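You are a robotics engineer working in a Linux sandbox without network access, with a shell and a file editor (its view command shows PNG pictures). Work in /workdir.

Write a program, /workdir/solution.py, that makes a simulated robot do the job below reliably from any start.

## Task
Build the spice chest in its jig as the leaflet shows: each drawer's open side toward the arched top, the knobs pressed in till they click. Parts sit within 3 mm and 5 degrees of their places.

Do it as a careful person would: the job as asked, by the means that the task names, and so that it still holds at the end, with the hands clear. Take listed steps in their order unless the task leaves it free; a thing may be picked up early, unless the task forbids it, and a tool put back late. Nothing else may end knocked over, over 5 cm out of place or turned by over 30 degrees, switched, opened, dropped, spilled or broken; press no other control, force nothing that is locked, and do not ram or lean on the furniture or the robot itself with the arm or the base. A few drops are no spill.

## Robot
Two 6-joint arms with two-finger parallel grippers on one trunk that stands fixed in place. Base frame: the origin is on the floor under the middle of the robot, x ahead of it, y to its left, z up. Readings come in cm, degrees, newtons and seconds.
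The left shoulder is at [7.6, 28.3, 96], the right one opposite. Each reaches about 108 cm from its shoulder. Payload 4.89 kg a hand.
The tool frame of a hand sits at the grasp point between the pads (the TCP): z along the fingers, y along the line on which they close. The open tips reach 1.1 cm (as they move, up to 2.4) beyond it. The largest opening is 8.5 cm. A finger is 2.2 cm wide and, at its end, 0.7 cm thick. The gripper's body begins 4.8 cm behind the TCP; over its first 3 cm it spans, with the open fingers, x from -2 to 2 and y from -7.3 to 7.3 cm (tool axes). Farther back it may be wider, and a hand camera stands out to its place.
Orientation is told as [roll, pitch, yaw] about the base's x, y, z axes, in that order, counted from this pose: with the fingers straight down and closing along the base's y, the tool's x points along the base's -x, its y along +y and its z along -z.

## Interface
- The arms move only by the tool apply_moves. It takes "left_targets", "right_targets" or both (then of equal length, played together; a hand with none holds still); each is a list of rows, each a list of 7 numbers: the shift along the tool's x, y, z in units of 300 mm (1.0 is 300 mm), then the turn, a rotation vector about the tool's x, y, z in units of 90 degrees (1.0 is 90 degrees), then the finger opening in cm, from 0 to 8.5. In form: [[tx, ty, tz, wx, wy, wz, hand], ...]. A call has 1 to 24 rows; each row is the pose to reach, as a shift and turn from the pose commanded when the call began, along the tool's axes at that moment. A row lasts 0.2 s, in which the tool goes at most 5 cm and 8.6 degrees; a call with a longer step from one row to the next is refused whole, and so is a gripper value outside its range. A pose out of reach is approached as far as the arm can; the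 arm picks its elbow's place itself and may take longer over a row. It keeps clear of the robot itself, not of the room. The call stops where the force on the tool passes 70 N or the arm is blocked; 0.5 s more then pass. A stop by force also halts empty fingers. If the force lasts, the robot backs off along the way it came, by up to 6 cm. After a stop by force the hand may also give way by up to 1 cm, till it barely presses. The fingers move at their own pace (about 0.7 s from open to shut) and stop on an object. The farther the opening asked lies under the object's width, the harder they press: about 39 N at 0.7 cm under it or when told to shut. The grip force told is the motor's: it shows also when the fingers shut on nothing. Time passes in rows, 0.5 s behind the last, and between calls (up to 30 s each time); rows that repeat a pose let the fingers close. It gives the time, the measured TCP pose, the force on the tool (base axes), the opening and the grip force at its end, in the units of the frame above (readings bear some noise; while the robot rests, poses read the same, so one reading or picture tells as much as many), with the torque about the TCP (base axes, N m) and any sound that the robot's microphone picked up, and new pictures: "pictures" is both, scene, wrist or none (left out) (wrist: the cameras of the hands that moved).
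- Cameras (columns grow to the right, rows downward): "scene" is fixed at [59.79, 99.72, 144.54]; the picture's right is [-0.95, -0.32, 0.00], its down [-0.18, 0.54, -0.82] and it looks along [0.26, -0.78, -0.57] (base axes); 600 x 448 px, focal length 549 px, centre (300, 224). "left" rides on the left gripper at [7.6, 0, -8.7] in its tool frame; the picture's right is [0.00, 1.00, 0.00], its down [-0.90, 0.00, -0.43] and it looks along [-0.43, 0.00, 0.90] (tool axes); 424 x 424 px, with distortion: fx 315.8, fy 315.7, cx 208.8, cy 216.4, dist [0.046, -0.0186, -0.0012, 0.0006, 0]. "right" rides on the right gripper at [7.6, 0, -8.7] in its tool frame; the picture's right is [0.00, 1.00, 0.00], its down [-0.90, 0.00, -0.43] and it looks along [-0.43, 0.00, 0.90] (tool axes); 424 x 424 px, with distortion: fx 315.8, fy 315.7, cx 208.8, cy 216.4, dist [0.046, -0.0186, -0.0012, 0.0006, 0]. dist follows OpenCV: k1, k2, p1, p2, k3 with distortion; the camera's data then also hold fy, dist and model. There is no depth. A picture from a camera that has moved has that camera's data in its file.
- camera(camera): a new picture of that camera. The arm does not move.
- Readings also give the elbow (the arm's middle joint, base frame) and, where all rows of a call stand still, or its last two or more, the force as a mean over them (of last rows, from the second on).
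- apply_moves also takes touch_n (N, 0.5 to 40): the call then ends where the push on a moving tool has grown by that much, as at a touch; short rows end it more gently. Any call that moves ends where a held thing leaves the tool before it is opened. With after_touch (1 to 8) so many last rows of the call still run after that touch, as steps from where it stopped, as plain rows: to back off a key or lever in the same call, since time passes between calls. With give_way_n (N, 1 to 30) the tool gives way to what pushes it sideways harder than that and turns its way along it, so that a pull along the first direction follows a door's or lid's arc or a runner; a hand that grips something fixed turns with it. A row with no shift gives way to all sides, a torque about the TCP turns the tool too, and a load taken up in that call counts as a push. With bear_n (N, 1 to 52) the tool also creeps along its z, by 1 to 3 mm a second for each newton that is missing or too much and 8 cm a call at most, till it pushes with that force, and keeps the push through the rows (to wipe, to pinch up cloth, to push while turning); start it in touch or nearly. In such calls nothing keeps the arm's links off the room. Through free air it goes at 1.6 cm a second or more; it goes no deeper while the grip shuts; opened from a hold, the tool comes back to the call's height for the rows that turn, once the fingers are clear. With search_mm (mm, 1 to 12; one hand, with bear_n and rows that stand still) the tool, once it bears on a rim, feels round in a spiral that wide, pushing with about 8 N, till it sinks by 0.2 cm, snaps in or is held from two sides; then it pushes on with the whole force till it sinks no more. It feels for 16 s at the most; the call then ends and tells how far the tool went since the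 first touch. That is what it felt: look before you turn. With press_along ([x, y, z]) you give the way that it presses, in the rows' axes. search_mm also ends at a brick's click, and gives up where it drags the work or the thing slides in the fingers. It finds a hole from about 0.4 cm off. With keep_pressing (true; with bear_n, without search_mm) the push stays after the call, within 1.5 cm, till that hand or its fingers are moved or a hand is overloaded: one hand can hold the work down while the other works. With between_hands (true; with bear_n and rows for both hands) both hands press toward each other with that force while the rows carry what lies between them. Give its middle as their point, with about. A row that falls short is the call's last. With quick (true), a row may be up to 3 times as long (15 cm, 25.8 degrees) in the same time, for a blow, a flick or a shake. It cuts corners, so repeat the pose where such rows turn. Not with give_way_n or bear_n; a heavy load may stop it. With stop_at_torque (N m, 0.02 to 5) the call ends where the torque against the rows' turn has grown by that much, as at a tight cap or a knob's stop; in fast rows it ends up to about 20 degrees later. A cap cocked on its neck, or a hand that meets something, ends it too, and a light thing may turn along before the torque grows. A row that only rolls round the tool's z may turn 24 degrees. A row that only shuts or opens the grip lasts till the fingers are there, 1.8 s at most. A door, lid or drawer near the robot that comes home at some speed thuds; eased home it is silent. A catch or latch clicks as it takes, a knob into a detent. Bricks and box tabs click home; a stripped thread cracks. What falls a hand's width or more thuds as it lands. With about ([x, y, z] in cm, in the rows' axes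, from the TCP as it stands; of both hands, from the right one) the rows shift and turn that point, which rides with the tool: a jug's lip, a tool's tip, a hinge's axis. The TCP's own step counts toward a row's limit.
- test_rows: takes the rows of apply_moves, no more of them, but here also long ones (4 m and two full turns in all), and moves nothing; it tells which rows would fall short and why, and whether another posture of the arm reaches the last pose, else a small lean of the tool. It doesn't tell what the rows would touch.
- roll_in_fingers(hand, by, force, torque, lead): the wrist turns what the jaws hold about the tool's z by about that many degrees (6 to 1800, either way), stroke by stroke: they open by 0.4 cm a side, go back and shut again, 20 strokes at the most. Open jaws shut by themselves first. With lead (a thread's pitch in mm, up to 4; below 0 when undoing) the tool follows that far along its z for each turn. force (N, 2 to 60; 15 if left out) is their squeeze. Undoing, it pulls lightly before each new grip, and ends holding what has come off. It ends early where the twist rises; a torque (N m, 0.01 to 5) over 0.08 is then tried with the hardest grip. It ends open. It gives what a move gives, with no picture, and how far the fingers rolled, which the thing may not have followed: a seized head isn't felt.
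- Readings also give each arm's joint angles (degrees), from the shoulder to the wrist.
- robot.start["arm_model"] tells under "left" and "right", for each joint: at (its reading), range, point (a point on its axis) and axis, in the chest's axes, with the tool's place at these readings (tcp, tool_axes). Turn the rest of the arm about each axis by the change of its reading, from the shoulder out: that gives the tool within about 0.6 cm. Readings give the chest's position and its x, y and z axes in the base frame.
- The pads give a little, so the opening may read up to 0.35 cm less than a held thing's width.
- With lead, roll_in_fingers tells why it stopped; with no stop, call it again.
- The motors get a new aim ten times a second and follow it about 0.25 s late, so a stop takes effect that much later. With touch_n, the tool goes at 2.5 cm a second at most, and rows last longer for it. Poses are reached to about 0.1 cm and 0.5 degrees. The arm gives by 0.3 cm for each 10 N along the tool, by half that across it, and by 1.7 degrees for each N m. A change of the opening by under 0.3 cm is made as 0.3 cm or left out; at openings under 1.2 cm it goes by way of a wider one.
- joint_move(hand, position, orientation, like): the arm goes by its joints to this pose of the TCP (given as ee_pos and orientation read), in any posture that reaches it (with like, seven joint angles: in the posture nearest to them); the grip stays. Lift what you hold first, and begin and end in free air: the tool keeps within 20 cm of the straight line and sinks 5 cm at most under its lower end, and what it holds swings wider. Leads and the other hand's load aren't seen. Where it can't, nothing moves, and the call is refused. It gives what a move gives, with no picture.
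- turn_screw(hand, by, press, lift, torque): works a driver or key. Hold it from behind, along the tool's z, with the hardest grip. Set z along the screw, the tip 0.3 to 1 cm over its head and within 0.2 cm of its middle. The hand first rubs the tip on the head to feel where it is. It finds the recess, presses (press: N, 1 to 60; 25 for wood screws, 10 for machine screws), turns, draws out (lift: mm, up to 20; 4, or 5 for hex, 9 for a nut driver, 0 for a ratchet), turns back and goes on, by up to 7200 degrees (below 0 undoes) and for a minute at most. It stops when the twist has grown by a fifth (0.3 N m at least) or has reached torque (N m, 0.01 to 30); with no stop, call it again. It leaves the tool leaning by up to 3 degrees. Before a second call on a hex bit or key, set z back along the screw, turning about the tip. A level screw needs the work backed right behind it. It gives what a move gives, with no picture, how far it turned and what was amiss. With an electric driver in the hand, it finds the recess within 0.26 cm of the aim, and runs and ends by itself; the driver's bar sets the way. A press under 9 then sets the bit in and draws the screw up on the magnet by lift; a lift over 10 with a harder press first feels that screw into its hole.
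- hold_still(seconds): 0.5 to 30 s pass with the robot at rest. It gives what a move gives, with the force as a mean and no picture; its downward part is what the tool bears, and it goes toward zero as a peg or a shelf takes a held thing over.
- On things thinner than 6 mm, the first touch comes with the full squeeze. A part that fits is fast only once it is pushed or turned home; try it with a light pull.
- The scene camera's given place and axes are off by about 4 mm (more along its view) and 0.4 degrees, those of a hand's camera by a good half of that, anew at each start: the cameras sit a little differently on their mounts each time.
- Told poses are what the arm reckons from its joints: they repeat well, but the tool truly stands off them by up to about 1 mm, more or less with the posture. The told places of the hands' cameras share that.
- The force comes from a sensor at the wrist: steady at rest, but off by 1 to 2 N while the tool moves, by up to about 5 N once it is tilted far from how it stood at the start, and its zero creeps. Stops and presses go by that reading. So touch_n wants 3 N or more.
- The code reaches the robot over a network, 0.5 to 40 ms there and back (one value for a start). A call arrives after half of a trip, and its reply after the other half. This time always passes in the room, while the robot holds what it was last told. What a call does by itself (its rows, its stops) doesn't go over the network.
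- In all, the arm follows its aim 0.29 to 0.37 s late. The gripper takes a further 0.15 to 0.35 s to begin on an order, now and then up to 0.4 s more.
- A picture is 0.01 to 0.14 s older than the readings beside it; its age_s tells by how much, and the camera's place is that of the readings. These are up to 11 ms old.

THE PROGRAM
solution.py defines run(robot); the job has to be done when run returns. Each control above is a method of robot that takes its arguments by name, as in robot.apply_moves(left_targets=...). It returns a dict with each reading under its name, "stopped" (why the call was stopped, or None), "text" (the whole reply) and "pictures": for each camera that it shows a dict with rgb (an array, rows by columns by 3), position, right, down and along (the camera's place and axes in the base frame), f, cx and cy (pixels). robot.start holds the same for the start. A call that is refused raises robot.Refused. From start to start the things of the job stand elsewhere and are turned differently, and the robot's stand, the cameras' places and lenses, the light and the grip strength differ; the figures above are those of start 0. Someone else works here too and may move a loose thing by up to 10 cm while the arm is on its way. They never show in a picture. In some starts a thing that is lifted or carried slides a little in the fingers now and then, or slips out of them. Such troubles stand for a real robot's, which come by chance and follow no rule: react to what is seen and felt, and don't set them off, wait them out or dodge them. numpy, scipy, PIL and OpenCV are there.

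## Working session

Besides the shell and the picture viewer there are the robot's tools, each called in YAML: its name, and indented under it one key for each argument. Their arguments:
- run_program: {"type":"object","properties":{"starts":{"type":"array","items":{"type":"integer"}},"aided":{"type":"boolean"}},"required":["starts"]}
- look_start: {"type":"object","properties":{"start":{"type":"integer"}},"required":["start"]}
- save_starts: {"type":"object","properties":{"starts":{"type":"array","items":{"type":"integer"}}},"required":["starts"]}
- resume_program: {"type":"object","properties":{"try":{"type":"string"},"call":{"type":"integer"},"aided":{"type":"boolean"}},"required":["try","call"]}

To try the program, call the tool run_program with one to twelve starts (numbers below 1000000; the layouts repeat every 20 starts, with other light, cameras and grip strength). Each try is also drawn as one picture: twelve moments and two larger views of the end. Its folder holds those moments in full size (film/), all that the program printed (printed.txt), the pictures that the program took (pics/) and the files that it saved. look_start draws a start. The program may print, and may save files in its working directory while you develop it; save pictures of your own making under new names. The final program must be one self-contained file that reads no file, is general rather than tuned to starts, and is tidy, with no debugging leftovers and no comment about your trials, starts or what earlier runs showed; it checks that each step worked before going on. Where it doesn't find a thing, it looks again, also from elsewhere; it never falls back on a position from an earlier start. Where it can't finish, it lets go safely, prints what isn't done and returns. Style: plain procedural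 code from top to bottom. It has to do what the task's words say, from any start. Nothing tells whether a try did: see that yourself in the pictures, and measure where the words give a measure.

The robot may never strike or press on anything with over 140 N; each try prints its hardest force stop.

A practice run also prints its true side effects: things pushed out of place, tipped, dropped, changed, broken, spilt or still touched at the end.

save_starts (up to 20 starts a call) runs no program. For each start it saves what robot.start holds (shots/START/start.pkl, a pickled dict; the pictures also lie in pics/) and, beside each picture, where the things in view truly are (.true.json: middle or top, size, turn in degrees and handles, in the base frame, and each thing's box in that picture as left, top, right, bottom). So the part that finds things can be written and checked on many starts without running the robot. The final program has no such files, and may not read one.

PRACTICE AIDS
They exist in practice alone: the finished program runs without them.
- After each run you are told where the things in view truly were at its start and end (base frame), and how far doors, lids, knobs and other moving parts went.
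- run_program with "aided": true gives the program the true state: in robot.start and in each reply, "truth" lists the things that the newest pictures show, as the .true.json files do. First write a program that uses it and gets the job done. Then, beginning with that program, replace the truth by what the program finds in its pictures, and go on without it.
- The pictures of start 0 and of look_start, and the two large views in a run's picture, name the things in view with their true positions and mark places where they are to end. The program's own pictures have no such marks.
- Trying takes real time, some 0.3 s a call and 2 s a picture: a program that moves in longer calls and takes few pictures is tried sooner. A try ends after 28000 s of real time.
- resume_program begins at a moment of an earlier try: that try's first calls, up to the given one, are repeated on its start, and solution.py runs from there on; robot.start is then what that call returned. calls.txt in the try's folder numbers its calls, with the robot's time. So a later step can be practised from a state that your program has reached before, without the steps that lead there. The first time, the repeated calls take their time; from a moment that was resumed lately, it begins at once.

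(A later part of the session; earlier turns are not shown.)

```bash
cd /workdir/dev; cat p8_steps.py
```

```text
# ---------------------------------------------------------------- taking parts and setting them in

CELLS = [(x, y) for x in (2.85, -2.85) for y in (7.7, 0.0, -7.7)]
KNOB_RISE = 1.6
# The leaflet's steps: the kind of part, and its places as x, y and heading in the back board's axes.
STEPS = [("side", [(0, SIDE_Y, 180)]), ("side", [(0, -SIDE_Y, 0)]),
         ("end", [(END_X, 0, 90)]), ("end", [(-END_X, 0, -90)]), ("shelf", [(0, 0, 90), (0, 0, -90)]),
         ("divider", [(0, DIVIDER_Y, 0), (0, DIVIDER_Y, 180)]), ("divider", [(0, -DIVIDER_Y, 0), (0, -DIVIDER_Y, 180)]),
         ("drawer", [(x, y, -90) for x, y in CELLS]), ("knob", [(x, y, 0) for x, y in CELLS])]


def open_places():
    """The kind of part and the free places of the first step that is not done."""
    for kind, spots in STEPS:
        height = CHEST_HEIGHT + KNOB_RISE * (kind == "knob")
        places = [shift(x, y, height) @ turn(Z, yaw) for x, y, yaw in spots if (kind, x, y) not in S["placed"]]
        if places:
            return kind, places
    return None, []


def footprint(part, pose):
    half = np.abs(pose[:2, :3]) @ part["hull"][1]
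    return pose[:2, 3] - half, pose[:2, 3] + half


def seat_of(part, place):
    """Where the part belongs, given how the boards that guide it truly stand; place is in the back board's axes."""
    if part["kind"] == "knob":
        holes = [other["pose"][:3, 3] for other in S["placed"].values() if other["kind"] == "drawer"]
        hole = min(holes, key=lambda hole: np.linalg.norm(hole - (S["back"]["pose"] @ place)[:3, 3]))
        return shift(*hole) @ shift(z=KNOB_RISE) @ turn(Z, heading(place))
    low, high = footprint(part, place)
    rows, wants = list(np.diag([0.3, 0.3, 3.0])), [0.0] * 3
    for other in S["placed"].values():
        other_low, other_high = footprint(other, other["place"])
        a, b = np.maximum(low - 0.25, other_low), np.minimum(high + 0.25, other_high)
        if other is not part and other["kind"] in BOARDS and np.all(a < b):
            for point in (0.8 * a + 0.2 * b, 0.2 * a + 0.8 * b):
                moved = carry(inverse(S["back"]["pose"]) @ other["pose"] @ inverse(other["place"]), (*point, CHEST_HEIGHT))
                x, y = point - place[:2, 3]
                weight = 1 / np.maximum(b - a, 0.5)
                rows += [weight[0] * np.array([1, 0, -y]), weight[1] * np.array([0, 1, x])]
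                wants += list(weight * (moved[:2] - point))
    x, y, yaw = np.linalg.lstsq(np.array(rows), wants, rcond=None)[0]
    return S["back"]["pose"] @ shift(x, y) @ place @ turn(Z, np.degrees(yaw))


def with_part(room, part, pose):
    middle, half = part["hull"]
    return np.vstack([room[0], [inverse(pose @ middle)]]), np.vstack([room[1], half]), room[2]


def board_grasp(part, seat):
    """The least awkward hold on a board's top edge that suits both where it stands and its seat, or None."""
    room = obstacles("left", [part, "unseen"])
    at_rack, at_seat = with_part(room, part, part["pose"]), with_part(room, part, seat)
    offsets = {"divider": (2.85, -2.85), "side": (0, 2.9, -2.9)}.get(part["kind"], (0, 1.8, -1.8, 6, -6, 8, -8))
    options = [(abs(tilt) / 12 + abs(offset) / 3 + 1.2 * (1.5 - depth) + abs(lean), tilt, offset, depth, flip, lean)
               for tilt in range(-48, 49, 4) for offset in offsets
               for depth in (1.5, 1.0, 0.3, -0.4) for flip in (0, 180) for lean in (0, 2, 4, 5, 6, 7, 8, 9, 10)]
    away = np.sign(part["pose"][:3, 1] @ (part["pose"][:3, 3] - S["shoulder"]["left"]))
    slot = shift(z=4.5)
    for _, tilt, offset, depth, flip, lean in sorted(options):
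        grasp = shift(offset, 0, -depth) @ turn(Y, tilt) @ turn(Z, flip) @ DOWN
        tool = part["pose"] @ inverse(slot) @ turn(X, away * lean) @ slot @ grasp
        if tool[2, 2] < -0.45 and joints_of("left", tool, 13.0) is not None and joints_of("left", lifted(seat @ grasp, 10.0), 15.0) is not None and all(
                clearance("left", pose, width, space, ignore_other=True) > 0.15 - 0.02 * lean
                for pose, width, space in ((tool, 2.4 + 0.04 * lean, at_rack), (seat @ grasp, 2.2, at_seat), (lifted(seat @ grasp, 10.0), 1.0, room))):
            dbg("grasp", part["kind"], "tilt", tilt, "offset", offset, "depth", depth, "flip", flip, "lean", lean)  #DBG
            return grasp, inverse(part["pose"]) @ tool, 2.4 + 0.04 * lean
    return None


def check_held(hand):
    part = S["held"][hand]
    if opening(hand) < 0.5 or part["bound for"] is not None and abs(opening(hand) - part["width"]) > 0.45:
        raise Trouble(f"the {part['kind']} is not rightly in the fingers")


def close_on(hand, part, grasp, wide):
    """Looks at the part once more from just above, and closes the fingers on it."""
    kind = part["kind"]
    back = shift(*upward(part["pose"] @ grasp) * (2.0 if kind == "knob" else 4.2))
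    set_grip(hand, wide)
    travel(hand, drawn_back(hand, back @ part["pose"] @ grasp, 1.5 if kind == "knob" else 2.3))
    before = part["pose"]  #DBG
    there = refit([look(hand)], part, 0.45, (-2, 0, 2), 15, min(0.57, 0.7 * part["score"]))
    dbg("before pick", kind, hand, part["score"], part["seen"], (part["pose"] - before)[:3, 3], rotvec(part["pose"] @ inverse(before)))  #DBG
    if not there:
        lose(part)
        raise Trouble(f"the {kind} is not where it was")
    if kind == "knob":
        part["pose"] = min(same_poses(kind, part["pose"]), key=lambda pose: apart(pose @ grasp, S["command"][hand])[1])
    tool = part["pose"] @ grasp
    if settle(hand, line(S["command"][hand], back @ tool, 1.0) + line(back @ tool, tool, 0.45), touch_n=7.0):
        dbg("met", S["reading"]["stopped"], force(hand), (tool_pose(hand) - tool)[:3, 3])  #DBG
        settle(hand, line(S["command"][hand], back @ tool, 0.5))
        lose(part)
        raise Trouble("the fingers met something on their way down")
    set_grip(hand, 0.0)
    dbg("gripped", opening(hand), force(hand), torque(hand), (tool_pose(hand) - tool)[:3, 3])  #DBG
    return tool


def take(hand, part, grasp, width, place=None, approach=None, wide=None):
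    """Takes the part up, bound for that place or for none. The fingers may come at it from a slightly other pose."""
    tool = close_on(hand, part, grasp if approach is None else approach, wide or open_width(width))
    part.update({"grasp": grasp, "width": width - 0.1, "bound for": place, "taken from": part["pose"], "passed": 0})
    S["held"][hand] = part
    check_held(hand)
    out = shift(*upward(tool) * (2.0 if part["kind"] in BOARDS else 3.0)) @ tool
    stopped = settle(hand, line(tool, out, 0.5) + line(out, drawn_back(hand, out, 1.5 if part["kind"] == "knob" else 8.5), 1.5), touch_n=15.0)
    dbg("lifted", stopped, opening(hand), force(hand))  #DBG
    if stopped:
        raise Trouble(f"the {part['kind']} is caught")
    check_held(hand)


def let_go(hand):
    set_grip(hand, open_width(opening(hand)))
    S["held"][hand] = None
    tool = S["command"][hand]
    settle(hand, line(tool, drawn_back(hand, shift(*upward(tool) * 1.5) @ tool, 4.0), 1.2))


def put_down(hand, pose):
    """Sets the held part down on the bench till it touches."""
    tool = pose @ S["held"][hand]["grasp"]
    travel(hand, lifted(tool, 4.0))
    check_held(hand)
    stopped = play(hand, line(lifted(tool, 4.0), lifted(tool, 0.5), 0.45) + [lifted(tool, z) for z in (0.3, 0.15, 0.05, 0, 0, 0)], touch_n=4.0)
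    dbg("put down", stopped is not None, tool[:3, 3], (tool_pose(hand) - tool)[:3, 3], force(hand))  #DBG
    let_go(hand)


def send_on(hand):
    """Binds a board that is due, and held well enough by its top edge, for its place."""
    part, (kind, places) = S["held"][hand], open_places()
    if part["kind"] == kind and kind in BOARDS and part["grasp"][2, 2] < -0.66 and abs(part["grasp"][0, 3]) < 0.7 * BOARDS[kind][0]:
        part["bound for"] = min(places, key=lambda place: strain(hand, seat_of(part, place) @ part["grasp"]))


def hand_over(giver):
    """Passes a board to the other hand, which takes it by its top edge."""
    part, taker, options = S["held"][giver], OTHER[giver], []
    part["passed"] += 1
    for bother, grasp, width in board_holds(part):
        balls = [np.c_[carry(pose, some[:, :3]), some[:, 3]] for pose, some in ((grasp, hand_balls(3.0)), (part["grasp"], hand_balls(8.5)))]
        if can_stand(grasp) and bother < 4.0 and ball_gap(*balls) > 0.5:
            level = turn(Y, 90) @ inverse(frame(part["hull"][0][:3, 3], grasp[:3, 2] + part["grasp"][:3, 2]))
            for yaw in range(0, 360, 15):
                pose = shift(73.0, 0.0, 97.0) @ turn(Z, yaw) @ level
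                options.append((bother / 2 + strain(giver, pose @ part["grasp"]) + strain(taker, pose @ grasp), pose, grasp, width))
    rooms = {hand: obstacles(hand, [part]) for hand in OTHER}
    for cost, pose, grasp, width in sorted([option for option in options if option[0] < np.inf], key=lambda option: option[0]):
        tools = {giver: pose @ part["grasp"], taker: pose @ grasp}
        above = lifted(shift(*upward(tools[taker]) * 4.2) @ tools[taker], 2.3)
        gaps = [ball_gap(arm_balls(giver, tools[giver], S["grip"][giver]), balls) if balls is not None else -1.0
                for balls in (arm_balls(taker, tools[taker], 3.0), arm_balls(taker, above, 3.0))]
        if gaps[0] > 0.5 and gaps[1] > 2.5 and all(clearance(hand, tools[hand], 8.5, rooms[hand], ignore_other=True) > 1.0 for hand in OTHER):
            dbg("hand over", giver, cost, grasp[:3, 3], grasp[:3, 2], gaps)  #DBG
            travel(giver, tools[giver])
            check_held(giver)
            close_on(taker, part, grasp, 3.0)
            if abs(opening(taker) - width) > 0.45:
                let_go(taker)
                raise Trouble("the second hand missed the board")
            set_grip(giver, open_width(opening(giver)))
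            S["held"].update({giver: None, taker: part})
            part.update(grasp=grasp, width=width - 0.1)
            settle(giver, line(tools[giver], tools[giver] @ shift(z=-7.0), 1.0))
            send_on(taker)
            return travel(giver, rest_pose(giver))
    raise Trouble("the board cannot be passed to the other hand")


def put_aside(hand):
    """Sets the held part down on a free spot: a board on its edge and a knob on its side, as far as the hold allows."""
    part, room = S["held"][hand], obstacles(hand)
    stances, options = [(0.0, part["pose"], 0.0)], []
    if part["kind"] in BOARDS:
        if not can_stand(part["grasp"]) and not part["passed"]:
            return hand_over(hand)
        stances = [(0.0, np.eye(4) if can_stand(part["grasp"]) else part["taken from"], 0.0)]
    if part["kind"] == "knob":
        rolled = [turn(part["pose"][:3, :3] @ part["grasp"][:3, 1], angle) @ part["pose"] for angle in range(-90, 91, 15)]
        stances = [(12 * pose[2, 2] ** 2 + gap, pose, gap) for pose in rolled for gap in (0.0, 0.6, 1.2)]
    spots = free_spots(part)
    for bother, stance, gap in stances:
        middle, half = hull_of(dict(part, pose=stance))
        stance = shift(*((np.abs(middle[2, :3]) @ half + gap) * Z - middle[:3, 3])) @ stance
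        options += [(bother + strain(hand, pose @ part["grasp"]) + 0.1 * order + apart(pose, part["pose"])[1] / 200, pose)
                    for order, spot in enumerate(spots) for yaw in range(-180, 180, 15) for pose in [shift(*spot) @ turn(Z, yaw) @ stance]]
    for cost, pose in sorted(options, key=lambda option: option[0]):
        lying = dict(part, pose=pose)
        middle, half = hull_of(lying)
        if (cost < np.inf and middle[0, 3] - np.abs(middle[0, :3]) @ half > 62.0 and gap_round(lying, ("bench", part)) > 2.0
                and clearance(hand, lifted(pose @ part["grasp"], 0.3 * (part["kind"] != "knob")), open_width(opening(hand)), room, ignore_other=True) > 0.0):
            put_down(hand, pose)
            return lose(part)
    if part["kind"] in BOARDS and part["passed"] < 3:
        return hand_over(hand)
    raise Trouble(f"there is no room to put the {part['kind']} down")


def renew(views):
    """Takes the pictures again; each keeps what has been learnt of its camera's true place."""
    views[:] = [dict(look(view["name"]), nudge=view["nudge"]) for view in views]
    return views


def measure_held(hand, views):
    """Fits the held part and the chest to the same pictures, and learns how the part sits in the fingers."""
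    part, tool = S["held"][hand], tool_pose(hand)
    closing = part["grasp"][:3, 1]
    square = np.round(closing) if part["kind"] != "knob" else unit(closing * (1, 1, 0))
    part["pose"] = tool @ inverse(turn(np.degrees(np.cross(closing, square))) @ part["grasp"])
    before = part["pose"]  #DBG
    chest = [S["back"], *S["placed"].values()]
    far, swing, grain, good = {"knob": (0.6, 5.0, 0.1, 0.62), "drawer": (1.5, 2.5, 0.15, 0.72)}.get(part["kind"], (1.8, 1.2, 0.15, 0.62))
    part["spread"] = spread(0.3, 0.15, 0.3, 0.15, 3 * swing, 0.2, part["grasp"])
    pivot, stayed, slid = tool @ shift(z=1.0), dict(part), dict(part)
    fit([dict(view) for view in views], [stayed], (4, 3, 2), chest, loose=0.8)
    for swings in (np.arange(-6, 7) * swing, np.arange(-90, 91, 2 * swing)):
        poses = [lifted(pivot @ turn(Y, angle) @ inverse(pivot) @ part["pose"], -sag * far / 1.8) for angle in swings for sag in range(5)]
        search(views, slid, chest, poses, (unit(np.cross(tool[:3, 1], Z)) * far, Z * far / 3.6), grain)
        fit([dict(view) for view in views], [slid], (4, 3, 2), chest, loose=0.8)
        if max(stayed["score"], slid["score"]) > good:
            break
    part["pose"] = (slid if slid["score"] > stayed["score"] + 0.02 + apart(slid["pose"], part["pose"])[1] / 900 else stayed)["pose"]
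    fit(views, [part, *chest], (4, 3, 2, 1.5), loose=0.8)
    step = inverse(before) @ part["pose"]  #DBG
    dbg("held", part["score"], part["seen"], step[:3, 3], rotvec(step), stayed["score"], slid["score"], [round(b["score"], 1) for b in chest if b["seen"] > 30 and b["score"] < 0.7])  #DBG
    if part["score"] < (0.6 if part["kind"] == "knob" else 0.4):
        raise Trouble(f"the {part['kind']} in the fingers was not made out")
    earlier, part["grasp"] = part["grasp"], inverse(part["pose"]) @ tool
    if apart(earlier, part["grasp"])[1] > 14.0:
        raise Trouble(f"the {part['kind']} has turned in the fingers")


def watch(hand, part, seat, entry):
    """Brings the other hand's camera to where it sees the held part meet its place."""
    watcher, kind = OTHER[hand], part["kind"]
    booked = [lifted(seat, z) @ part["grasp"] for z in (DROP if kind == "drawer" else 0, entry + 1)]
    target = carry(lifted(seat, entry + 0.4) @ part["hull"][0], (0, 0, -part["hull"][1][2]))
    side = -1 if watcher == "left" else 1
    best = {"knob": 50, "drawer": 40}.get(kind, 65 if abs(seat[0, 0]) > 0.7 else 15)
    yaws = side * np.array(sorted(range(-20, 101, 10), key=lambda yaw: abs(yaw - best)))
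    screens = hand_boxes(booked[1], part["width"])
    for some in (yaws[:5], yaws):
        view = look_at(watcher, target, 21.0 if kind == "knob" else 28.0, some, (58, 50, 42) if kind == "knob" else (50, 42, 58), booked=booked, screens=screens)
        if view:
            return [view]
    return []


def against_chest(kind, pose):
    """A part as it shows in front of the chest."""
    return make(kind, pose, {"drawer": BRIGHT, "knob": DARK}.get(kind, EITHER))


def entry_of(kind):
    """How far above its seat a part meets its guides."""
    return {"side": 0.7, "knob": 0.9}.get(kind, CHEST_HEIGHT)


def set_in(hand):
    """Lowers the held part into its place, as far as the fingers can go with it, and lets go."""
    part = S["held"][hand]
    place, entry, lowest = part["bound for"], entry_of(part["kind"]), {"drawer": DROP, "knob": 0.2}.get(part["kind"], 0.0)
    seat = seat_of(part, place)
    if min(clearance(hand, lifted(seat, z) @ part["grasp"], part["width"] + 1.0, obstacles(hand), ignore_other=True) for z in (lowest, entry + 1.5)) < -0.4:
        part["bound for"] = None
        return put_aside(hand)
    part.update((in_any_light if part["kind"] == "drawer" else against_chest)(part["kind"], part["pose"]))
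    travel(hand, drawn_back(hand, lifted(seat, entry) @ part["grasp"], 3.0 if part["kind"] == "knob" else 4.2))
    check_held(hand)
    views = watch(hand, part, seat, entry) + [look(hand)]
    measure_held(hand, views)
    for attempt, (dx, dy) in enumerate([(0, 0), (0, 0.03), (0, -0.06), (0.06, 0), (-0.06, 0), (0, 0.08)]):
        hover = lifted(seat_of(part, place), entry + 0.7) @ part["grasp"]
        settle(hand, line(S["command"][hand], lifted(hover, 0.6), 1.0) + [lifted(hover, 0.3), hover], touch_n=6.0)
        check_held(hand)
        free, free_torque = force(hand), torque(hand)
        measure_held(hand, renew(views))
        seat = seat_of(part, place)
        miss = inverse(lifted(seat, entry + 0.7)) @ part["pose"]  #DBG
        dbg("aim off", miss[:3, 3], rotvec(miss), "seat", (inverse(S["back"]["pose"]) @ seat)[:3, 3])  #DBG
        tool = seat @ shift(dx, dy) @ part["grasp"]
        way = [lifted(tool, entry + z) for z in (0.5, 0.3, 0.15, 0, -0.1, -0.2, -0.3, -0.4, -0.5, -0.5, -0.5, -0.5)]
        stopped = play(hand, way, touch_n=12.0)
        push, twisting = force(hand) - free, (torque(hand) - free_torque) @ tool[:3, 1]
        miss = inverse(lifted(seat, entry - 0.5)) @ part["pose"]  #DBG
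        dbg("probe", attempt, stopped, push, twisting, miss[:3, 3], rotvec(miss))  #DBG
        check_held(hand)
        if not stopped and push[2] < 2.2 and abs(twisting) < 0.2:
            if entry > 2.0:
                stopped = settle(hand, line(way[-1], lifted(tool, entry - 1.3), 0.3), touch_n=6.0)
                measure_held(hand, renew(views))
                miss = inverse(lifted(seat, entry - 1.3)) @ part["pose"]  #DBG
                dbg("inside", stopped is not None, miss[:3, 3], rotvec(miss), force(hand) - free)  #DBG
                tool = seat_of(part, place) @ part["grasp"]
                play(hand, [lifted(tool, entry - 1.3)] * 2)
            way = line(S["command"][hand], lifted(tool, lowest + 0.2), 0.35) + [lifted(tool, lowest + z) for z in (0.1, 0, 0, 0, 0)]
            stopped = play(hand, way, touch_n=7.0)
            dbg("down", stopped is not None, (inverse(seat) @ part["pose"])[:3, 3], force(hand) - free, torque(hand) - free_torque)  #DBG
            let_go(hand)
            S["views"] = renew(views)
            return note_placed(part, place)
        settle(hand, line(S["command"][hand], lifted(tool, entry + 1.2), 0.5))
    raise Trouble(f"the {part['kind']} does not go in")


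def fingertip_poses(point):
    """Poses in which shut fingers have their lowest edge at the point, as (hand, pose), the handiest first."""
    options = []
    for hand, tilt, turned, flip in itertools.product(OTHER, range(0, 46, 5), (0, -20, 20, -45, 45, -70, 70, 90), (0, 180)):
        stance = shift(*point) @ turn(Z, bearing(hand, point) + turned) @ turn(Y, -tilt) @ turn(Z, flip) @ DOWN
        tool = stance @ shift(1.1 * np.sign(np.round(stance[2, 0], 3)), 0, -tip_reach(0.0))
        distance, angle = apart(tool, S["command"][hand])
        options.append((strain(hand, tool) + tilt / 8 + distance / 30 + angle / 200 + (turned / 45) ** 4, hand, tool))
    return [(hand, tool) for cost, hand, tool in sorted(options, key=lambda option: option[0]) if cost < np.inf]


def press(point, newtons):
    """Presses straight down on a point with shut fingers. Returns how much lower it is felt to lie after that."""
    for hand, tool in fingertip_poses(point):
        if clearance(hand, lifted(tool, 1.5), 0.0, obstacles(hand), ignore_other=True) > 0.5:
            set_grip(hand, 0.0)
            travel(hand, lifted(tool, 1.5))
            way = [lifted(tool, z) for z in (1.1, 0.7, 0.4, *np.linspace(0.2, -0.8 - newtons / 18, 21))]
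            stopped = play(hand, way, touch_n=newtons)
            dbg("press", hand, rotvec(tool @ inverse(DOWN)), stopped is not None, (tool_pose(hand) - tool)[:3, 3], force(hand), S["heard"])  #DBG
            sunk = (tool - tool_pose(hand))[2, 3] - 0.03 * force(hand)[2]
            settle(hand, line(S["command"][hand], drawn_back(hand, tool, 3.0), 1.0))
            return sunk
    raise Trouble("no hand can press there")


def measure_seated(part, views):
    """Measures how a part stands in its place: its highest point and how far that is over where it belongs, or None twice."""
    chest = [S["back"]] + [other for other in S["placed"].values() if other is not part]
    seat = seat_of(part, part["place"])
    if part["kind"] != "knob":
        heights = np.r_[0, np.arange(0.15, max(part["pose"][2, 3] - seat[2, 3], 0) + 0.7, 0.15)]
        tilts = (0,) if part["kind"] == "drawer" or heights[-1] < 1 else (0, -1, 1, -2, 2)
        search(views, part, chest, [lifted(seat, z) @ turn(Y, tilt) for z in heights for tilt in tilts], (0.15 * X,), 0.15)
    part["spread"] = spread(0.1, 0.1, 0.2, 1.0, 0.5, 0.5)
    fit(views, [part, *chest], (4, 3, 2, 1.5), loose=0.8)
    part["spread"] = SEATED
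    miss = inverse(S["back"]["pose"] @ part["place"]) @ part["pose"]  #DBG
    dbg("PLACED", part["kind"], part["place"][:2, 3], part["score"], part["seen"], miss[:3, 3], rotvec(miss))  #DBG
    if part["score"] < 0.5 or part["seen"] < 25:
        return None, None
    reach = {"knob": 0.0, "drawer": 1.8}.get(part["kind"], part["hull"][1][0] - 3.0)
    tops = carry(part["pose"], [(end * reach, 0, 0) for end in (1, -1)])
    top = tops[np.argmax(tops[:, 2])]
    return top + 0.7 * Z * (part["kind"] == "knob"), top[2] - seat[2, 3]


def chest_views(point, change=0):
    """A picture from each hand of this point of the chest."""
    yaws = np.roll([45, 60, 30, 15], change)
    views = [look_at(hand, point, 26.0, INWARD[hand] * yaws, np.roll((45, 55, 35), change)) for hand in OTHER]
    return [view for view in views if view]


def note_placed(part, place):
    part.update(against_chest(part["kind"], part["pose"]), place=place, sure=False)
    S["placed"][(part["kind"], *place[:2, 3])] = part
    S["heard"] = ""


def note_loose(part):
    del S["placed"][(part["kind"], *part.pop("place")[:2, 3])]
    part.update(make(part["kind"], part["pose"]), clicked=False)


def make_sure(part):
    """Sees to it that a part is right down in its place, and a knob clicked in."""
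    pushes, unseen = [28.0, 34.0, 40.0, 40.0], 0
    while True:
        views, S["views"] = S["views"] or chest_views(part["pose"][:3, 3], unseen), []
        top, proud = measure_seated(part, views)
        if top is None:
            unseen += 1
            if unseen > 2:
                note_loose(part)
                lose(part)
                raise Trouble(f"the {part['kind']} was not made out in its place")
        elif proud < 0.15 and (part["kind"] != "knob" or part.get("clicked")) or proud < 0.25 and not pushes:
            break
        elif not pushes:
            note_loose(part)
            raise Trouble(f"the {part['kind']} does not go home")
        else:
            sunk = press(top, pushes.pop(0))
            dbg("sunk", sunk, proud)  #DBG
            part["clicked"] = "snap" in S["heard"] or "click" in S["heard"]
            if part["clicked"] if part["kind"] == "knob" else proud - sunk < 0.1 and len(pushes) < 3:
                part["pose"] = lifted(part["pose"], -proud)
                break
    part["sure"], S["mishaps"] = True, 0
    checkpoint(str(len(S["placed"])))  #DBG


# ---------------------------------------------------------------- fetching parts

def useful_pushes(part, ways):
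    """Level pushes on a side of the part that bring it to where it can be taken, as (start, move), the best first."""
    (middle, half), options = hull_of(part), []
    up = np.argmax(np.abs(middle[2, :3]))
    core = dict(part, hull=(part["hull"][0], np.maximum(half - 0.45, 0.0)))
    for axis, sign in itertools.product(np.delete(range(3), up), (1, -1)):
        way = unit(sign * middle[:3, axis] * (1, 1, 0))
        start = middle[:3, 3] - sign * half[axis] * middle[:3, axis] - 1.8 * way + (0.35 - half[up]) * Z
        for far in np.arange(0.5, 8.1, 0.5):
            pose = shift(*far * way) @ part["pose"]
            if gap_round(dict(core, pose=lifted(pose, 0.3)), [part]) < 0.0 or middle[0, 3] + far * way[0] < min(66.0, middle[0, 3]):
                break
            costs = [cost for cost, _ in usable(part, pose, ways=ways).values()] if far in (2.0, 3.5, 5.0, 6.5, 8.0) else []
            options += [(min(costs) - np.log(len(costs)) + 0.5 * far, start, far * way)] if costs else []
    dbg("pushes", [(round(cost, 1), move[:2].round(1)) for cost, _, move in sorted(options, key=lambda option: option[0])[:6]])  #DBG
    return [option[1:] for option in sorted(options, key=lambda option: option[0])]


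def push_free(part, ways):
    """Pushes the part along with shut fingers, if that helps."""
    for start, move in useful_pushes(part, ways):
        for hand, tool in fingertip_poses(start):
            goal = shift(*move + 0.9 * unit(move)) @ tool
            checks = [(lifted(tool, z), []) for z in (0, 2, 4)] + [(pose, [part]) for pose in line(tool, goal, 2.0)]
            if all(clearance(hand, pose, 0.0, obstacles(hand, skip), ignore_other=True) > 0.15 for pose, skip in checks):
                set_grip(hand, 0.0)
                travel(hand, lifted(tool, 4.0))
                if not settle(hand, line(S["command"][hand], tool, 0.45), touch_n=5.0):
                    play(hand, line(tool, goal, 0.4), touch_n=8.0)
                    part["pose"] = shift(*move) @ part["pose"]
                dbg("pushed", hand, tool[:3, 3], move, (tool_pose(hand) - tool)[:3, 3], force(hand), S["reading"]["stopped"])  #DBG
                back = shift(*-0.5 * unit(move)) @ S["command"][hand]
                return settle(hand, [back] + line(back, drawn_back(hand, back, 7.0), 1.0))


def take_anyhow(part):
    """Takes the part in any hold at all, so as to put it aside; if there is none, pushes it to where there is."""
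    ways = board_holds(part) if part["kind"] in BOARDS else rough_holds(part)
    picks = usable(part, part["pose"], ways=ways) if ways else {}
    if not picks:
        if ways:
            push_free(part, ways)
        lose(part)
        raise Trouble(f"the {part['kind']} cannot be taken as it lies")
    hand, number = min(picks, key=lambda key: picks[key][0])
    S["mishaps"] += 1
    part["pose"] = picks[hand, number][1]
    dbg("plan rough", part["kind"], hand, part["pose"][:3, 3], picks[hand, number][0], ways[number][2])  #DBG
    take(hand, part, *ways[number][1:])
    send_on(hand)


def fetch_board(kind, places):
    """Takes up the board that has to be turned least for its place; one that has fallen goes first."""
    boards = [part for part in loose(kind) if part.get("fallen")] or loose(kind)
    part, place = min(itertools.product(boards, places), key=lambda pair: apart(S["back"]["pose"] @ pair[1], pair[0]["pose"])[1])
    hold = board_grasp(part, seat_of(part, place))
    if hold is None:
        return take_anyhow(part)
    take("left", part, hold[0], 2 * BOARDS[kind][1], place, *hold[1:])


def fetch(kind, places):
    """Takes up a drawer or a knob for one of the places or, if no hold suits that, brings it to lie better."""
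    _, part, place = pairing(loose(kind), places)[0]
    part = inspect(part)
    place = next((place for _, other, place in pairing(loose(kind), places) if other is part), place)
    picks, seats = usable(part, part["pose"]), {} if part.get("doubt") else seat_holds(part, place)
    key, rest = best_of(picks, seats)[1], None
    if key is None:
        key, rest = resting_place(part, picks, seats)
    if key is None:
        return take_anyhow(part)
    hand, (_, grasp, width) = key[0], holds(kind)[key[1]]
    part["pose"] = picks[key][1]
    dbg("plan", kind, hand, part["pose"][:3, 3], "tilt", np.degrees(np.arccos(-(part["pose"] @ grasp)[2, 2])), np.degrees(np.arccos(-grasp[2, 2])), "camera up", grasp[2, 0], width, "via", None if rest is None else rest[:3, 3], place[:2, 3])  #DBG
    if rest is None:
        spin = heading(seats[key][1]) - heading(place) if kind == "knob" else 0.0
        take(hand, part, grasp, width, place @ turn(Z, spin))
    else:
        take(hand, part, grasp, width)
        put_down(hand, rest)
```

```bash
cd /workdir/dev; cat p9_run.py p6c_fallen.py p4_parts.py
```

```text
# ---------------------------------------------------------------- mishaps

def find_in_place(views, kind):
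    """Notes a part that has dropped into a free place of the chest."""
    due, places = open_places()
    for place in places * (due == kind):
        part = against_chest(kind, lifted(S["back"]["pose"] @ place, CHEST_HEIGHT * (kind == "drawer")))
        part["place"] = place
        top, proud = measure_seated(part, views)
        if top is not None and part["score"] > 0.72 and (proud < 0.2 or kind not in BOARDS) and missing(kind):
            S["things"].append(part)
            return note_placed(part, place)


def seek(part):
    """Looks round the spot where a part was last known to be, and then farther afield, till it shows."""
    kind, wanted, views = part["kind"], missing(part["kind"]), []
    middle = hull_of(part)[0][:3, 3] * (1, 1, 0) + (BENCH + 3.0) * Z
    for distances in [(34, 40)] * 3 + [(46, 52)] * 3:
        view = look_closely(middle, lambda sight: 2 * abs(sight[2] - 0.85), views, [], distances)
        views += [view] if view else []
        if view and len(views) >= 3:
            find_in_place(views[-4:], kind)
            update(views[-4:])
            if missing(kind) >= max(wanted, 1) and kind != "knob":
                find_fallen(views[-4:], kind, part["pose"])
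            if missing(kind) < max(wanted, 1):
                break
    else:
        if kind in BOARDS:
            raise Trouble(f"the {kind} board is not to be seen")
        look_over([kind])
    dbg("seek", kind, missing(kind) < wanted, len(views))  #DBG
    S["lost"] = [other for other in S["lost"] if other is not part]


def recover():
    """After a mishap: finds out whether a part is still in the fingers, and gets the hands clear."""
    for hand in OTHER:
        part, rise = S["held"][hand], 6.0 * (S["command"][hand][2, 3] < BENCH + 20)
        if part is not None:
            play(hand, [S["command"][hand]] * 5)
            if opening(hand) < 0.5:
                dbg("LOST", part["kind"], opening(hand), tool_pose(hand)[:3, 3], part["pose"][:3, 3])  #DBG
                S["held"][hand] = None
                lose(part)
            else:
                middle, half = hull_of(part)
                rise = BENCH + BACK_TOP + CHEST_HEIGHT + 2.0 - middle[2, 3] + np.abs(middle[2, :3]) @ half
                if abs(opening(hand) - part["width"]) > 0.45 or S["mishaps"] % 3 == 0:
                    part["bound for"] = None
        if rise > 0:
            settle(hand, line(S["command"][hand], drawn_back(hand, S["command"][hand], rise), 1.0), touch_n=25.0)


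def set_down_here(hand):
    """Lowers the held part straight down till it rests on something, and lets go."""
    tool = S["command"][hand]
    play(hand, line(tool, lifted(tool, BENCH + 1.0 - tool[2, 3]), 0.5), touch_n=4.0)
    let_go(hand)


# ---------------------------------------------------------------- the job

def next_step():
    """Does the next thing that is to be done. Returns whether the chest is finished."""
    hand = next((hand for hand in OTHER if S["held"][hand] is not None), None)
    unsure = [part for part in S["placed"].values() if not part["sure"]]
    kind, places = open_places()
    if hand and S["held"][hand]["bound for"] is None:
        put_aside(hand)
    elif hand:
        set_in(hand)
    elif S["lost"]:
        seek(S["lost"][0])
    elif unsure:
        make_sure(unsure[0])
    elif not places:
        return True
    elif not loose(kind):
        look_over([kind])
        if not loose(kind):
            raise Trouble(f"no {kind} is to be seen")
    elif kind in BOARDS:
        fetch_board(kind, places)
    else:
        fetch(kind, places)
    return False


def get_ready():
    """Finds the jig, the boards and the loose things."""
    S["things"] = []
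    survey()
    travel("left", rest_pose("left"))
    look_over(["block", "drawer"])
    del S["fixtures"]["unseen"]
    checkpoint("survey")  #DBG
    return True


def look_at_chest():
    """Goes over the finished chest once more; a drawer or a knob that does not show in its place is made sure of again."""
    views, chest = chest_views(carry(S["back"]["pose"], (0, 0, CHEST_HEIGHT))), list(S["placed"].values())
    fit(views, [S["back"], *chest], (4, 3, 2, 1.5), loose=0.8)
    for part in chest:
        dbg("FINAL", part["kind"], part["score"], part["seen"])  #DBG
        part["sure"] = part["kind"] in BOARDS or part["seen"] < 40 or part["score"] > 0.4
    return True


def rest_arms():
    for hand in OTHER:
        travel(hand, rest_pose(hand))
    return True


def keep_at(step):
    """Repeats the step till it says that it is done, and goes at it afresh after each mishap."""
    upset, last = False, "the work makes no headway"
    for _ in range(200):
        if S["mishaps"] > 14:
            break
        try:
            if upset:
                recover()
            upset = False
            if step():
                return
        except (Trouble, S["robot"].Refused) as trouble:
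            dbg("TROUBLE", trouble, S["reading"]["stopped"])  #DBG
            upset, last = True, str(trouble)
            S["mishaps"] += 1
    raise Trouble(last)


def give_up():
    """Sets down whatever is held, gets the hands clear and tells what is not done."""
    for hand in OTHER:
        for way_out in (put_aside, set_down_here) if S["held"][hand] else ():
            with contextlib.suppress(Trouble, S["robot"].Refused):
                if S["held"][hand]:
                    S["held"][hand]["passed"] = 3
                    way_out(hand)
    with contextlib.suppress(Trouble, S["robot"].Refused):
        rest_arms()
    done = [part["kind"] for part in S["placed"].values() if part["sure"]]
    for kind in dict(STEPS):
        count = KIT.get(kind, RACK_ORDER.count(kind))
        if done.count(kind) < count:
            print(f"Not in place: {count - done.count(kind)} of {count} ({kind}).")


def run(robot):
    begin(robot)
    try:
        for step in (get_ready, next_step, look_at_chest, next_step, rest_arms):
            keep_at(step)
        print("The spice chest is built.")
        dbg("DONE")  #DBG
    except (Trouble, robot.Refused) as trouble:
        print(f"The spice chest is not finished: {trouble}.")
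        give_up()
        dbg("GAVE UP", trouble)  #DBG


# ---------------------------------------------------------------- finding fallen parts

def new_segments(view, kind):
    """Straight edges in the picture that border on this kind's colour and belong to nothing known, as pairs of pixels."""
    known = np.zeros(view["rgb"].shape[:2], np.uint8)
    for thing in (S["back"], *S["things"]):
        columns, rows = outline_of(view, thing, boxes_of(around(thing) if "hull" in thing else S["things"]))[1].round().astype(int).T
        known[rows, columns] = 1
    wanted = cv2.dilate(shows(view, kind).astype(np.uint8), np.ones((7, 7))) > cv2.dilate(known, np.ones((5, 5)))
    detector = cv2.createLineSegmentDetector(cv2.LSD_REFINE_STD, 0.8, 0.8, 1.0)
    found = [detector.detect(view["rgb"][..., colour].astype(np.uint8))[0] for colour in (0, 2)]
    ends = np.vstack([np.zeros((0, 4))] + [lines.reshape(-1, 4) for lines in found if lines is not None]).reshape(-1, 2, 2)
    along = np.linspace(ends[:, 0], ends[:, 1], 12, axis=1)
    return ends[(np.linalg.norm(ends[:, 0] - ends[:, 1], axis=1) > 16) & (sample(wanted.astype(np.float32), along).mean(1) > 0.5)]


def new_lines(views, kind):
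    """The lines in space on which such edges of several pictures agree, as pairs of ends, the best borne out first."""
    segments, lines = [new_segments(view, kind) for view in views], [np.zeros((0, 2, 3))]
    for (a, first), (b, second) in itertools.permutations([pair for pair in zip(views, segments) if len(pair[1])], 2):
        origin, ways, others = camera_pose(a)[:3, 3], rays(a, first).reshape(-1, 2, 3), rays(b, second).reshape(-1, 2, 3)
        planes = np.cross(others[:, 0], others[:, 1])
        depths = (planes @ (camera_pose(b)[:3, 3] - origin)) / (ways @ planes.T + 1e-9)
        lines.append((origin + ways[:, :, None] * depths[..., None]).transpose(0, 2, 1, 3).reshape(-1, 2, 3))
    lines = np.vstack(lines)
    lengths = np.linalg.norm(lines[:, 0] - lines[:, 1], axis=1)
    lines = lines[np.all(np.abs(lines[..., 2] - BENCH - 9.0) < 9.3, 1) & (lengths > 2.5) & (lengths < 24.0)]
    lines = lines[box_gaps(lines.mean(1), np.array([inverse(S["fixtures"]["leaflet"][0])]), np.array([S["fixtures"]["leaflet"][1]])) > 0]
    points, votes = np.linspace(lines[:, 0], lines[:, 1], 12, axis=1), np.zeros(len(lines))
    for view, ends in zip(views, segments):
        drawn = cv2.polylines(np.zeros(view["rgb"].shape[:2], np.uint8), list((ends * 8).astype(np.int32)), False, 255, 2, cv2.LINE_AA, 3)
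        votes += sample(drawn / np.float32(255), project(view, points)).mean(1)
    chosen = []
    for k in np.argsort(-(votes - 1.7) * np.sqrt(np.linalg.norm(lines[:, 0] - lines[:, 1], axis=1)))[:200]:
        if all(np.linalg.norm(np.cross(lines[k] - a, unit(b - a)), axis=1).max() > 0.6 for a, b in chosen):
            chosen.append(lines[k])
    return chosen[:10]


def frame(point, way):
    """A pose at the point with its x axis along the way."""
    pose = shift(*point)
    pose[:3, :3] = Rotation.align_vectors(way, X)[0].as_matrix()
    return pose


def in_any_light(kind, pose):
    """A part whose faces may be lit in any way."""
    part = make(kind, pose)
    part["edges"][:, 12:] = EITHER * 2
    return part


def gap_round(part, skip):
    """The part's least distance from anything else, below zero where it would stand in it."""
    backs, halves, _ = obstacles("left", [part, "unseen", *skip])
    middle, half = hull_of(part)
    return box_gaps(carry(middle, list(itertools.product(*[np.linspace(-h, h, 2 + int(h)) for h in half]))), backs, halves).min()


def along_lines(views, body):
    """The likeliest poses of a plain box of the body's size that has one of its longer edges on a new line."""
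    (middle, half), others = body["hull"], around(body)
    x, y, z = half
    edges = np.vstack([prism(np.array(oblong(-x, x, -y, y, 0))[:, :2], 2 * z, EITHER, 0.35), rim(oblong(-x, x, -y, y, -2 * z)[::-1], -Z, EITHER, EITHER, 0.35)])
    edges[:, 12:] = EITHER * 2
    plain, guesses = dict(body, edges=edges, boxes=[body["hull"]]), []
    for (a, b), axes in itertools.product(new_lines(views, body["kind"]), (np.eye(4), turn(Y, 90))):
        size = np.abs(axes[:3, :3] @ half)
        spare = size[0] - np.linalg.norm(a - b) / 2
        slide = unit(b - a) * (max(spare, 0.0) + 0.5)
        for way, roll in itertools.product((a - b, b - a), range(0, 360, 10)) if spare > -1.5 else ():
            poses = [frame((a + b) / 2, way) @ turn(X, roll + more) @ shift(0, *size[1:]) @ axes @ inverse(middle) for more in (0, 5)]
            if (poses[0] @ middle)[2, 3] - np.abs(poses[0][2, :3]) @ half > BENCH - 1.5:
                guesses.append((search(views, plain, others, poses, (slide,), 0.2).max(), plain["pose"]))
    return [pose for _, pose in sorted(guesses, key=lambda guess: -guess[0])[:24]]


def find_fallen(views, kind, last):
    """Adds a board or a drawer that shows in any pose at all. Of turns that look alike, that nearest to its last pose is taken."""
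    body = in_any_light(kind, last)
    middle, others, fits = body["hull"][0], around(body), []
    for pose, flip in itertools.product([last] + along_lines(views, body), (np.eye(4), turn(X, 180), turn(Y, 180), turn(Z, 180))):
        part = dict(body, pose=pose @ middle @ flip @ inverse(middle), spread=spread(1, 1, 1, 8, 8, 8), fallen=True)
        fit([dict(view) for view in views], [part], (4, 3, 2, 1.5), others, loose=0.2)
        if part["score"] > 0.62 and part["seen"] > 120 and gap_round(part, ("rack", "back")) > -0.6:
            fits.append(((part["score"] - 0.3 - apart(part["pose"], last)[1] / 3000) * np.sqrt(part["seen"]), part))
    if fits:
        part = max(fits, key=lambda entry: entry[0])[1]
        if kind in ("side", "end") and apart(part["pose"] @ middle @ turn(Y, 180), last)[1] < apart(part["pose"], last)[1]:
            part["pose"] = part["pose"] @ middle @ turn(Y, 180) @ inverse(middle)
        dbg("fallen", kind, part["score"], part["seen"], hull_of(part)[0][:3, 3], part["pose"][:3, 2], heading(part["pose"]))  #DBG
        S["things"].append(part)
        if kind == "drawer":
            orient(views, part)
# ---------------------------------------------------------------- the kit's shapes

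# A board's origin is the middle of its top edge: x along it, z up, its slots toward +y.
# For each kind: half length, half thickness, height.
BOARDS = {"side": (7.075, 0.485, 7.9), "end": (11.12, 0.5, 7.2), "shelf": (11.12, 0.4, 7.2), "divider": (5.55, 0.4, 7.2)}
RACK_ORDER = ("divider", "side", "divider", "side", "end", "shelf", "end")
RACK_PITCH, RACK_FLOOR, RACK = 3.9, 0.8, box((-14.2, -5.2, 0), (14.2, 5.2, 2.3))
JIG = {"plate": ((-10.6, -16.0, -2.4), (12.5, 16.0, -1.5)), "back": ((-7.9, -12.95, -1.5), (7.9, 12.95, 0)),
       "arch": ((7.9, -8.0, -1.5), (12.1, 8.0, 0)), "near fence": ((-9.4, -7.9, -1.5), (-7.9, 7.9, -0.7)),
       "side fences": ((-5.0, -14.5, -1.5), (5.0, 14.5, -0.7)), "far fences": ((7.9, -13.7, -1.5), (9.4, 13.7, -0.7))}
SIDE_Y, END_X, DIVIDER_Y, CHEST_HEIGHT, BACK_TOP = 11.65, 5.8, 3.85, 7.2, 2.33
TENON, NOTCH, BEVEL = 0.48, 0.435, 0.1
# A drawer's origin is the middle of its front, which faces up; its open side is toward +y.
DRAWER, WALL, PLATE, HOLE = (3.4, 2.4, 7.2), 0.35, 1.2, 0.4
BLOCK = (4.15, 7.0, 2.1)
# A knob's origin is the middle of its head, with the peg toward -z. Its outline as (z, radius):
KNOB = np.array([(-2.5, 0.25), (-2.38, 0.37), (-1.6, 0.37), (-1.599, 0.62), (-1.2, 0.5), (-0.7, 0.5),
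                 (-0.4, 0.97), (0.4, 0.97), (0.7, 0.58)])
STANDING = spread(0.5, 0.5, 0.05, 0.2, 0.2, 4.0)
SEATED = spread(0.06, 0.06, 0.02, 0.3, 0.1, 0.4)


def circle(x, y, z, radius, corners=14):
    """A hole's outline."""
    angles = -np.arange(corners) * 2 * np.pi / corners
    return np.c_[x + radius * np.cos(angles), y + radius * np.sin(angles), np.full(corners, z)]


def prism(corners, height, against, gap=0.25):
    """The edges of an upright prism whose top, at z = 0, has these corners (x, y) counterclockwise."""
    top = np.c_[corners, np.zeros(len(corners))]
    ways = np.roll(top, -1, 0) - top
    walls = [np.cross(unit(way), Z) for way in ways]
    edges = [rim(top, Z, BRIGHT, against, gap)]
    for k, corner in enumerate(top):
        if np.cross(walls[k - 1], walls[k])[2] > 0.5:
            edges.append(edge(corner, corner - height * Z, walls[k - 1], walls[k], EITHER, against, 0.35))
    return np.vstack(edges)


def back_board(pose):
    """The arched back; its origin is the middle of its upper face, with x toward the arch."""
    outline = rim(oblong(-7.9, 7.9, -12.95, 12.95, 0), Z, UNUSED, DEEPER)
    edges = [outline[(outline[:, 0] < 7.89) | (np.abs(outline[:, 1]) > 8.6)]]
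    for y in (SIDE_Y, -SIDE_Y):
        edges.append(rim(oblong(-7.14, 7.14, y - 0.54, y + 0.54, 0)[::-1], Z, BRIGHT, BRIGHT, 0.25))
    return {"kind": "back", "pose": pose, "edges": np.vstack(edges), "spread": STANDING,
            "boxes": [box((-7.9, -12.95, -1.5), (7.9, 12.95, -0.15))]}


def board(kind, pose, against=REDDER):
    length, half, height = BOARDS[kind]
    slots = {"side": [(END_X, 0.39, 0.475, 0.5), (0, 0.29, 0.375, 0.5), (-END_X, 0.39, 0.475, 0.5)],
             "end": [(DIVIDER_Y, NOTCH, NOTCH, 0.3), (-DIVIDER_Y, NOTCH, NOTCH, 0.3)]}.get(kind, [])
    reach = length + TENON * (kind in ("end", "shelf"))
    tail = [(length, -half), (length, half)]
    if reach > length:
        tail[1:1] = [(length, 0.15 - half), (reach, 0.07 - half), (reach, half - 0.07), (length, half - 0.15)]
    corners = list(tail)
    for x, mouth, root, depth in slots:
        corners += [(x + mouth, half), (x + root, half - depth), (x - root, half - depth), (x - mouth, half)]
    edges = [prism(corners + [(-x, -y) for x, y in tail], height - BEVEL, against)]
    notches = {"shelf": [(DIVIDER_Y, 0.0), (-DIVIDER_Y, 0.0)], "divider": [(0.0, -height)]}.get(kind, [])
    for side in (1, -1):
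        edges.append(edge((-length, side * half, BEVEL - height), (length, side * half, BEVEL - height), side * Y, -Z, UNUSED, against, 0.35))
    for x, z in notches:
        edges = [rows[(np.abs(rows[:, 0] - x) > NOTCH) | (np.abs(rows[:, 2] - z) > 0.2)] for rows in edges]
        for end in (1, -1):
            at = x + end * NOTCH
            edges += [edge((at, side * half, z), (at, side * half, -height / 2), side * Y, -end * X, EITHER, EITHER, 0.35) for side in (1, -1)]
            edges += [edge((at, -half, 0), (at, half, 0), Z, -end * X, BRIGHT, EITHER, 0.2)] * (z == 0)
    gaps = [(x, mouth) for x, mouth, _, _ in slots] + [(x, NOTCH) for x, z in notches if z == 0]
    cuts = sorted([-length, length] + [x + side * mouth for x, mouth in gaps for side in (1, -1)])
    boxes = [box((x0, -half, -height), (x1, half, 0)) for x0, x1 in zip(cuts[::2], cuts[1::2])]
    boxes += [box((-length, -half, -height), (length, half - slots[0][3], 0) if slots else (length, half, -height / 2))]
    boxes += [box((end * length, 0.13 - half, -height), (end * reach, half - 0.13, 0)) for end in (1, -1) if reach > length]
    return {"kind": kind, "pose": pose, "edges": np.vstack(edges), "boxes": boxes, "spread": STANDING,
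            "hull": box((-reach, -half, -height), (reach, half, 0))}


def drawer(pose, against=CREAMER):
    x, y, height = DRAWER
    edges = [prism([(-x, -y), (x, -y), (x, y), (-x, y)], height, against), rim(circle(0, 0, 0, HOLE), Z, BRIGHT, BRIGHT),
             rim(oblong(-x, x, -y, y, BEVEL - height)[::-1], -Z, EITHER, against, 0.35),
             rim([(a, y, b) for a, b, _ in oblong(WALL - x, x - WALL, WALL - height, -PLATE, 0)], Y, BRIGHT, BRIGHT)]
    hull = box((-x, -y, -height), (x, y, 0))
    return {"kind": "drawer", "pose": pose, "edges": np.vstack(edges), "boxes": [hull], "hull": hull, "spread": STANDING}


def knob(pose, against=BROWNER):
    """The turned knob as 24 flat facets all round; only its outline against the background is used."""
    slopes = [unit((z1 - z0, 0, r0 - r1)) for (z0, r0), (z1, r1) in zip(KNOB, KNOB[1:])]
    left, right = turn(Z, -7.5), turn(Z, 7.5)
    rows = [edge((r0, 0, z0), (r1, 0, z1), carry(left, normal), carry(right, normal), UNUSED, against, 0.15)
            for (z0, r0), (z1, r1), normal in zip(KNOB, KNOB[1:], slopes) if z1 - z0 > 0.2]
    rows += [edge((r, -0.21 * r, z), (r, 0.21 * r, z), below, above, UNUSED, against)[:1 + (r > 0.8)]
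             for (z, r), below, above in zip(KNOB, [-Z] + slopes, slopes + [Z]) if np.cross(above, below)[1] > 0.1]
    rows = np.vstack(rows)
    edges = [np.c_[carry(turn(Z, yaw), rows[:, :12].reshape(-1, 3)).reshape(-1, 12), rows[:, 12:]] for yaw in range(0, 360, 15)]
    boxes = [box((-0.92 * r, -0.38 * r, z0), (0.92 * r, 0.38 * r, z1), turn(Z, yaw))
             for r, z0, z1 in ((1.0, -0.4, 0.4), (0.5, -1.6, 0.7), (0.37, -2.38, -1.6)) for yaw in (0, 45, 90, 135)]
    return {"kind": "knob", "pose": pose, "edges": np.vstack(edges), "boxes": boxes, "spread": STANDING,
            "hull": box((-0.9, -0.9, -2.5), (0.9, 0.9, 0.7))}


def block(pose, against=CREAMER):
    """The empty knob holder that lies among the parts."""
    x, y, height = BLOCK
    hull = box((-x, -y, -height), (x, y, 0))
    return {"kind": "block", "pose": pose, "edges": prism([(-x, -y), (x, -y), (x, y), (-x, y)], height, against),
            "boxes": [hull], "hull": hull, "spread": STANDING}
```

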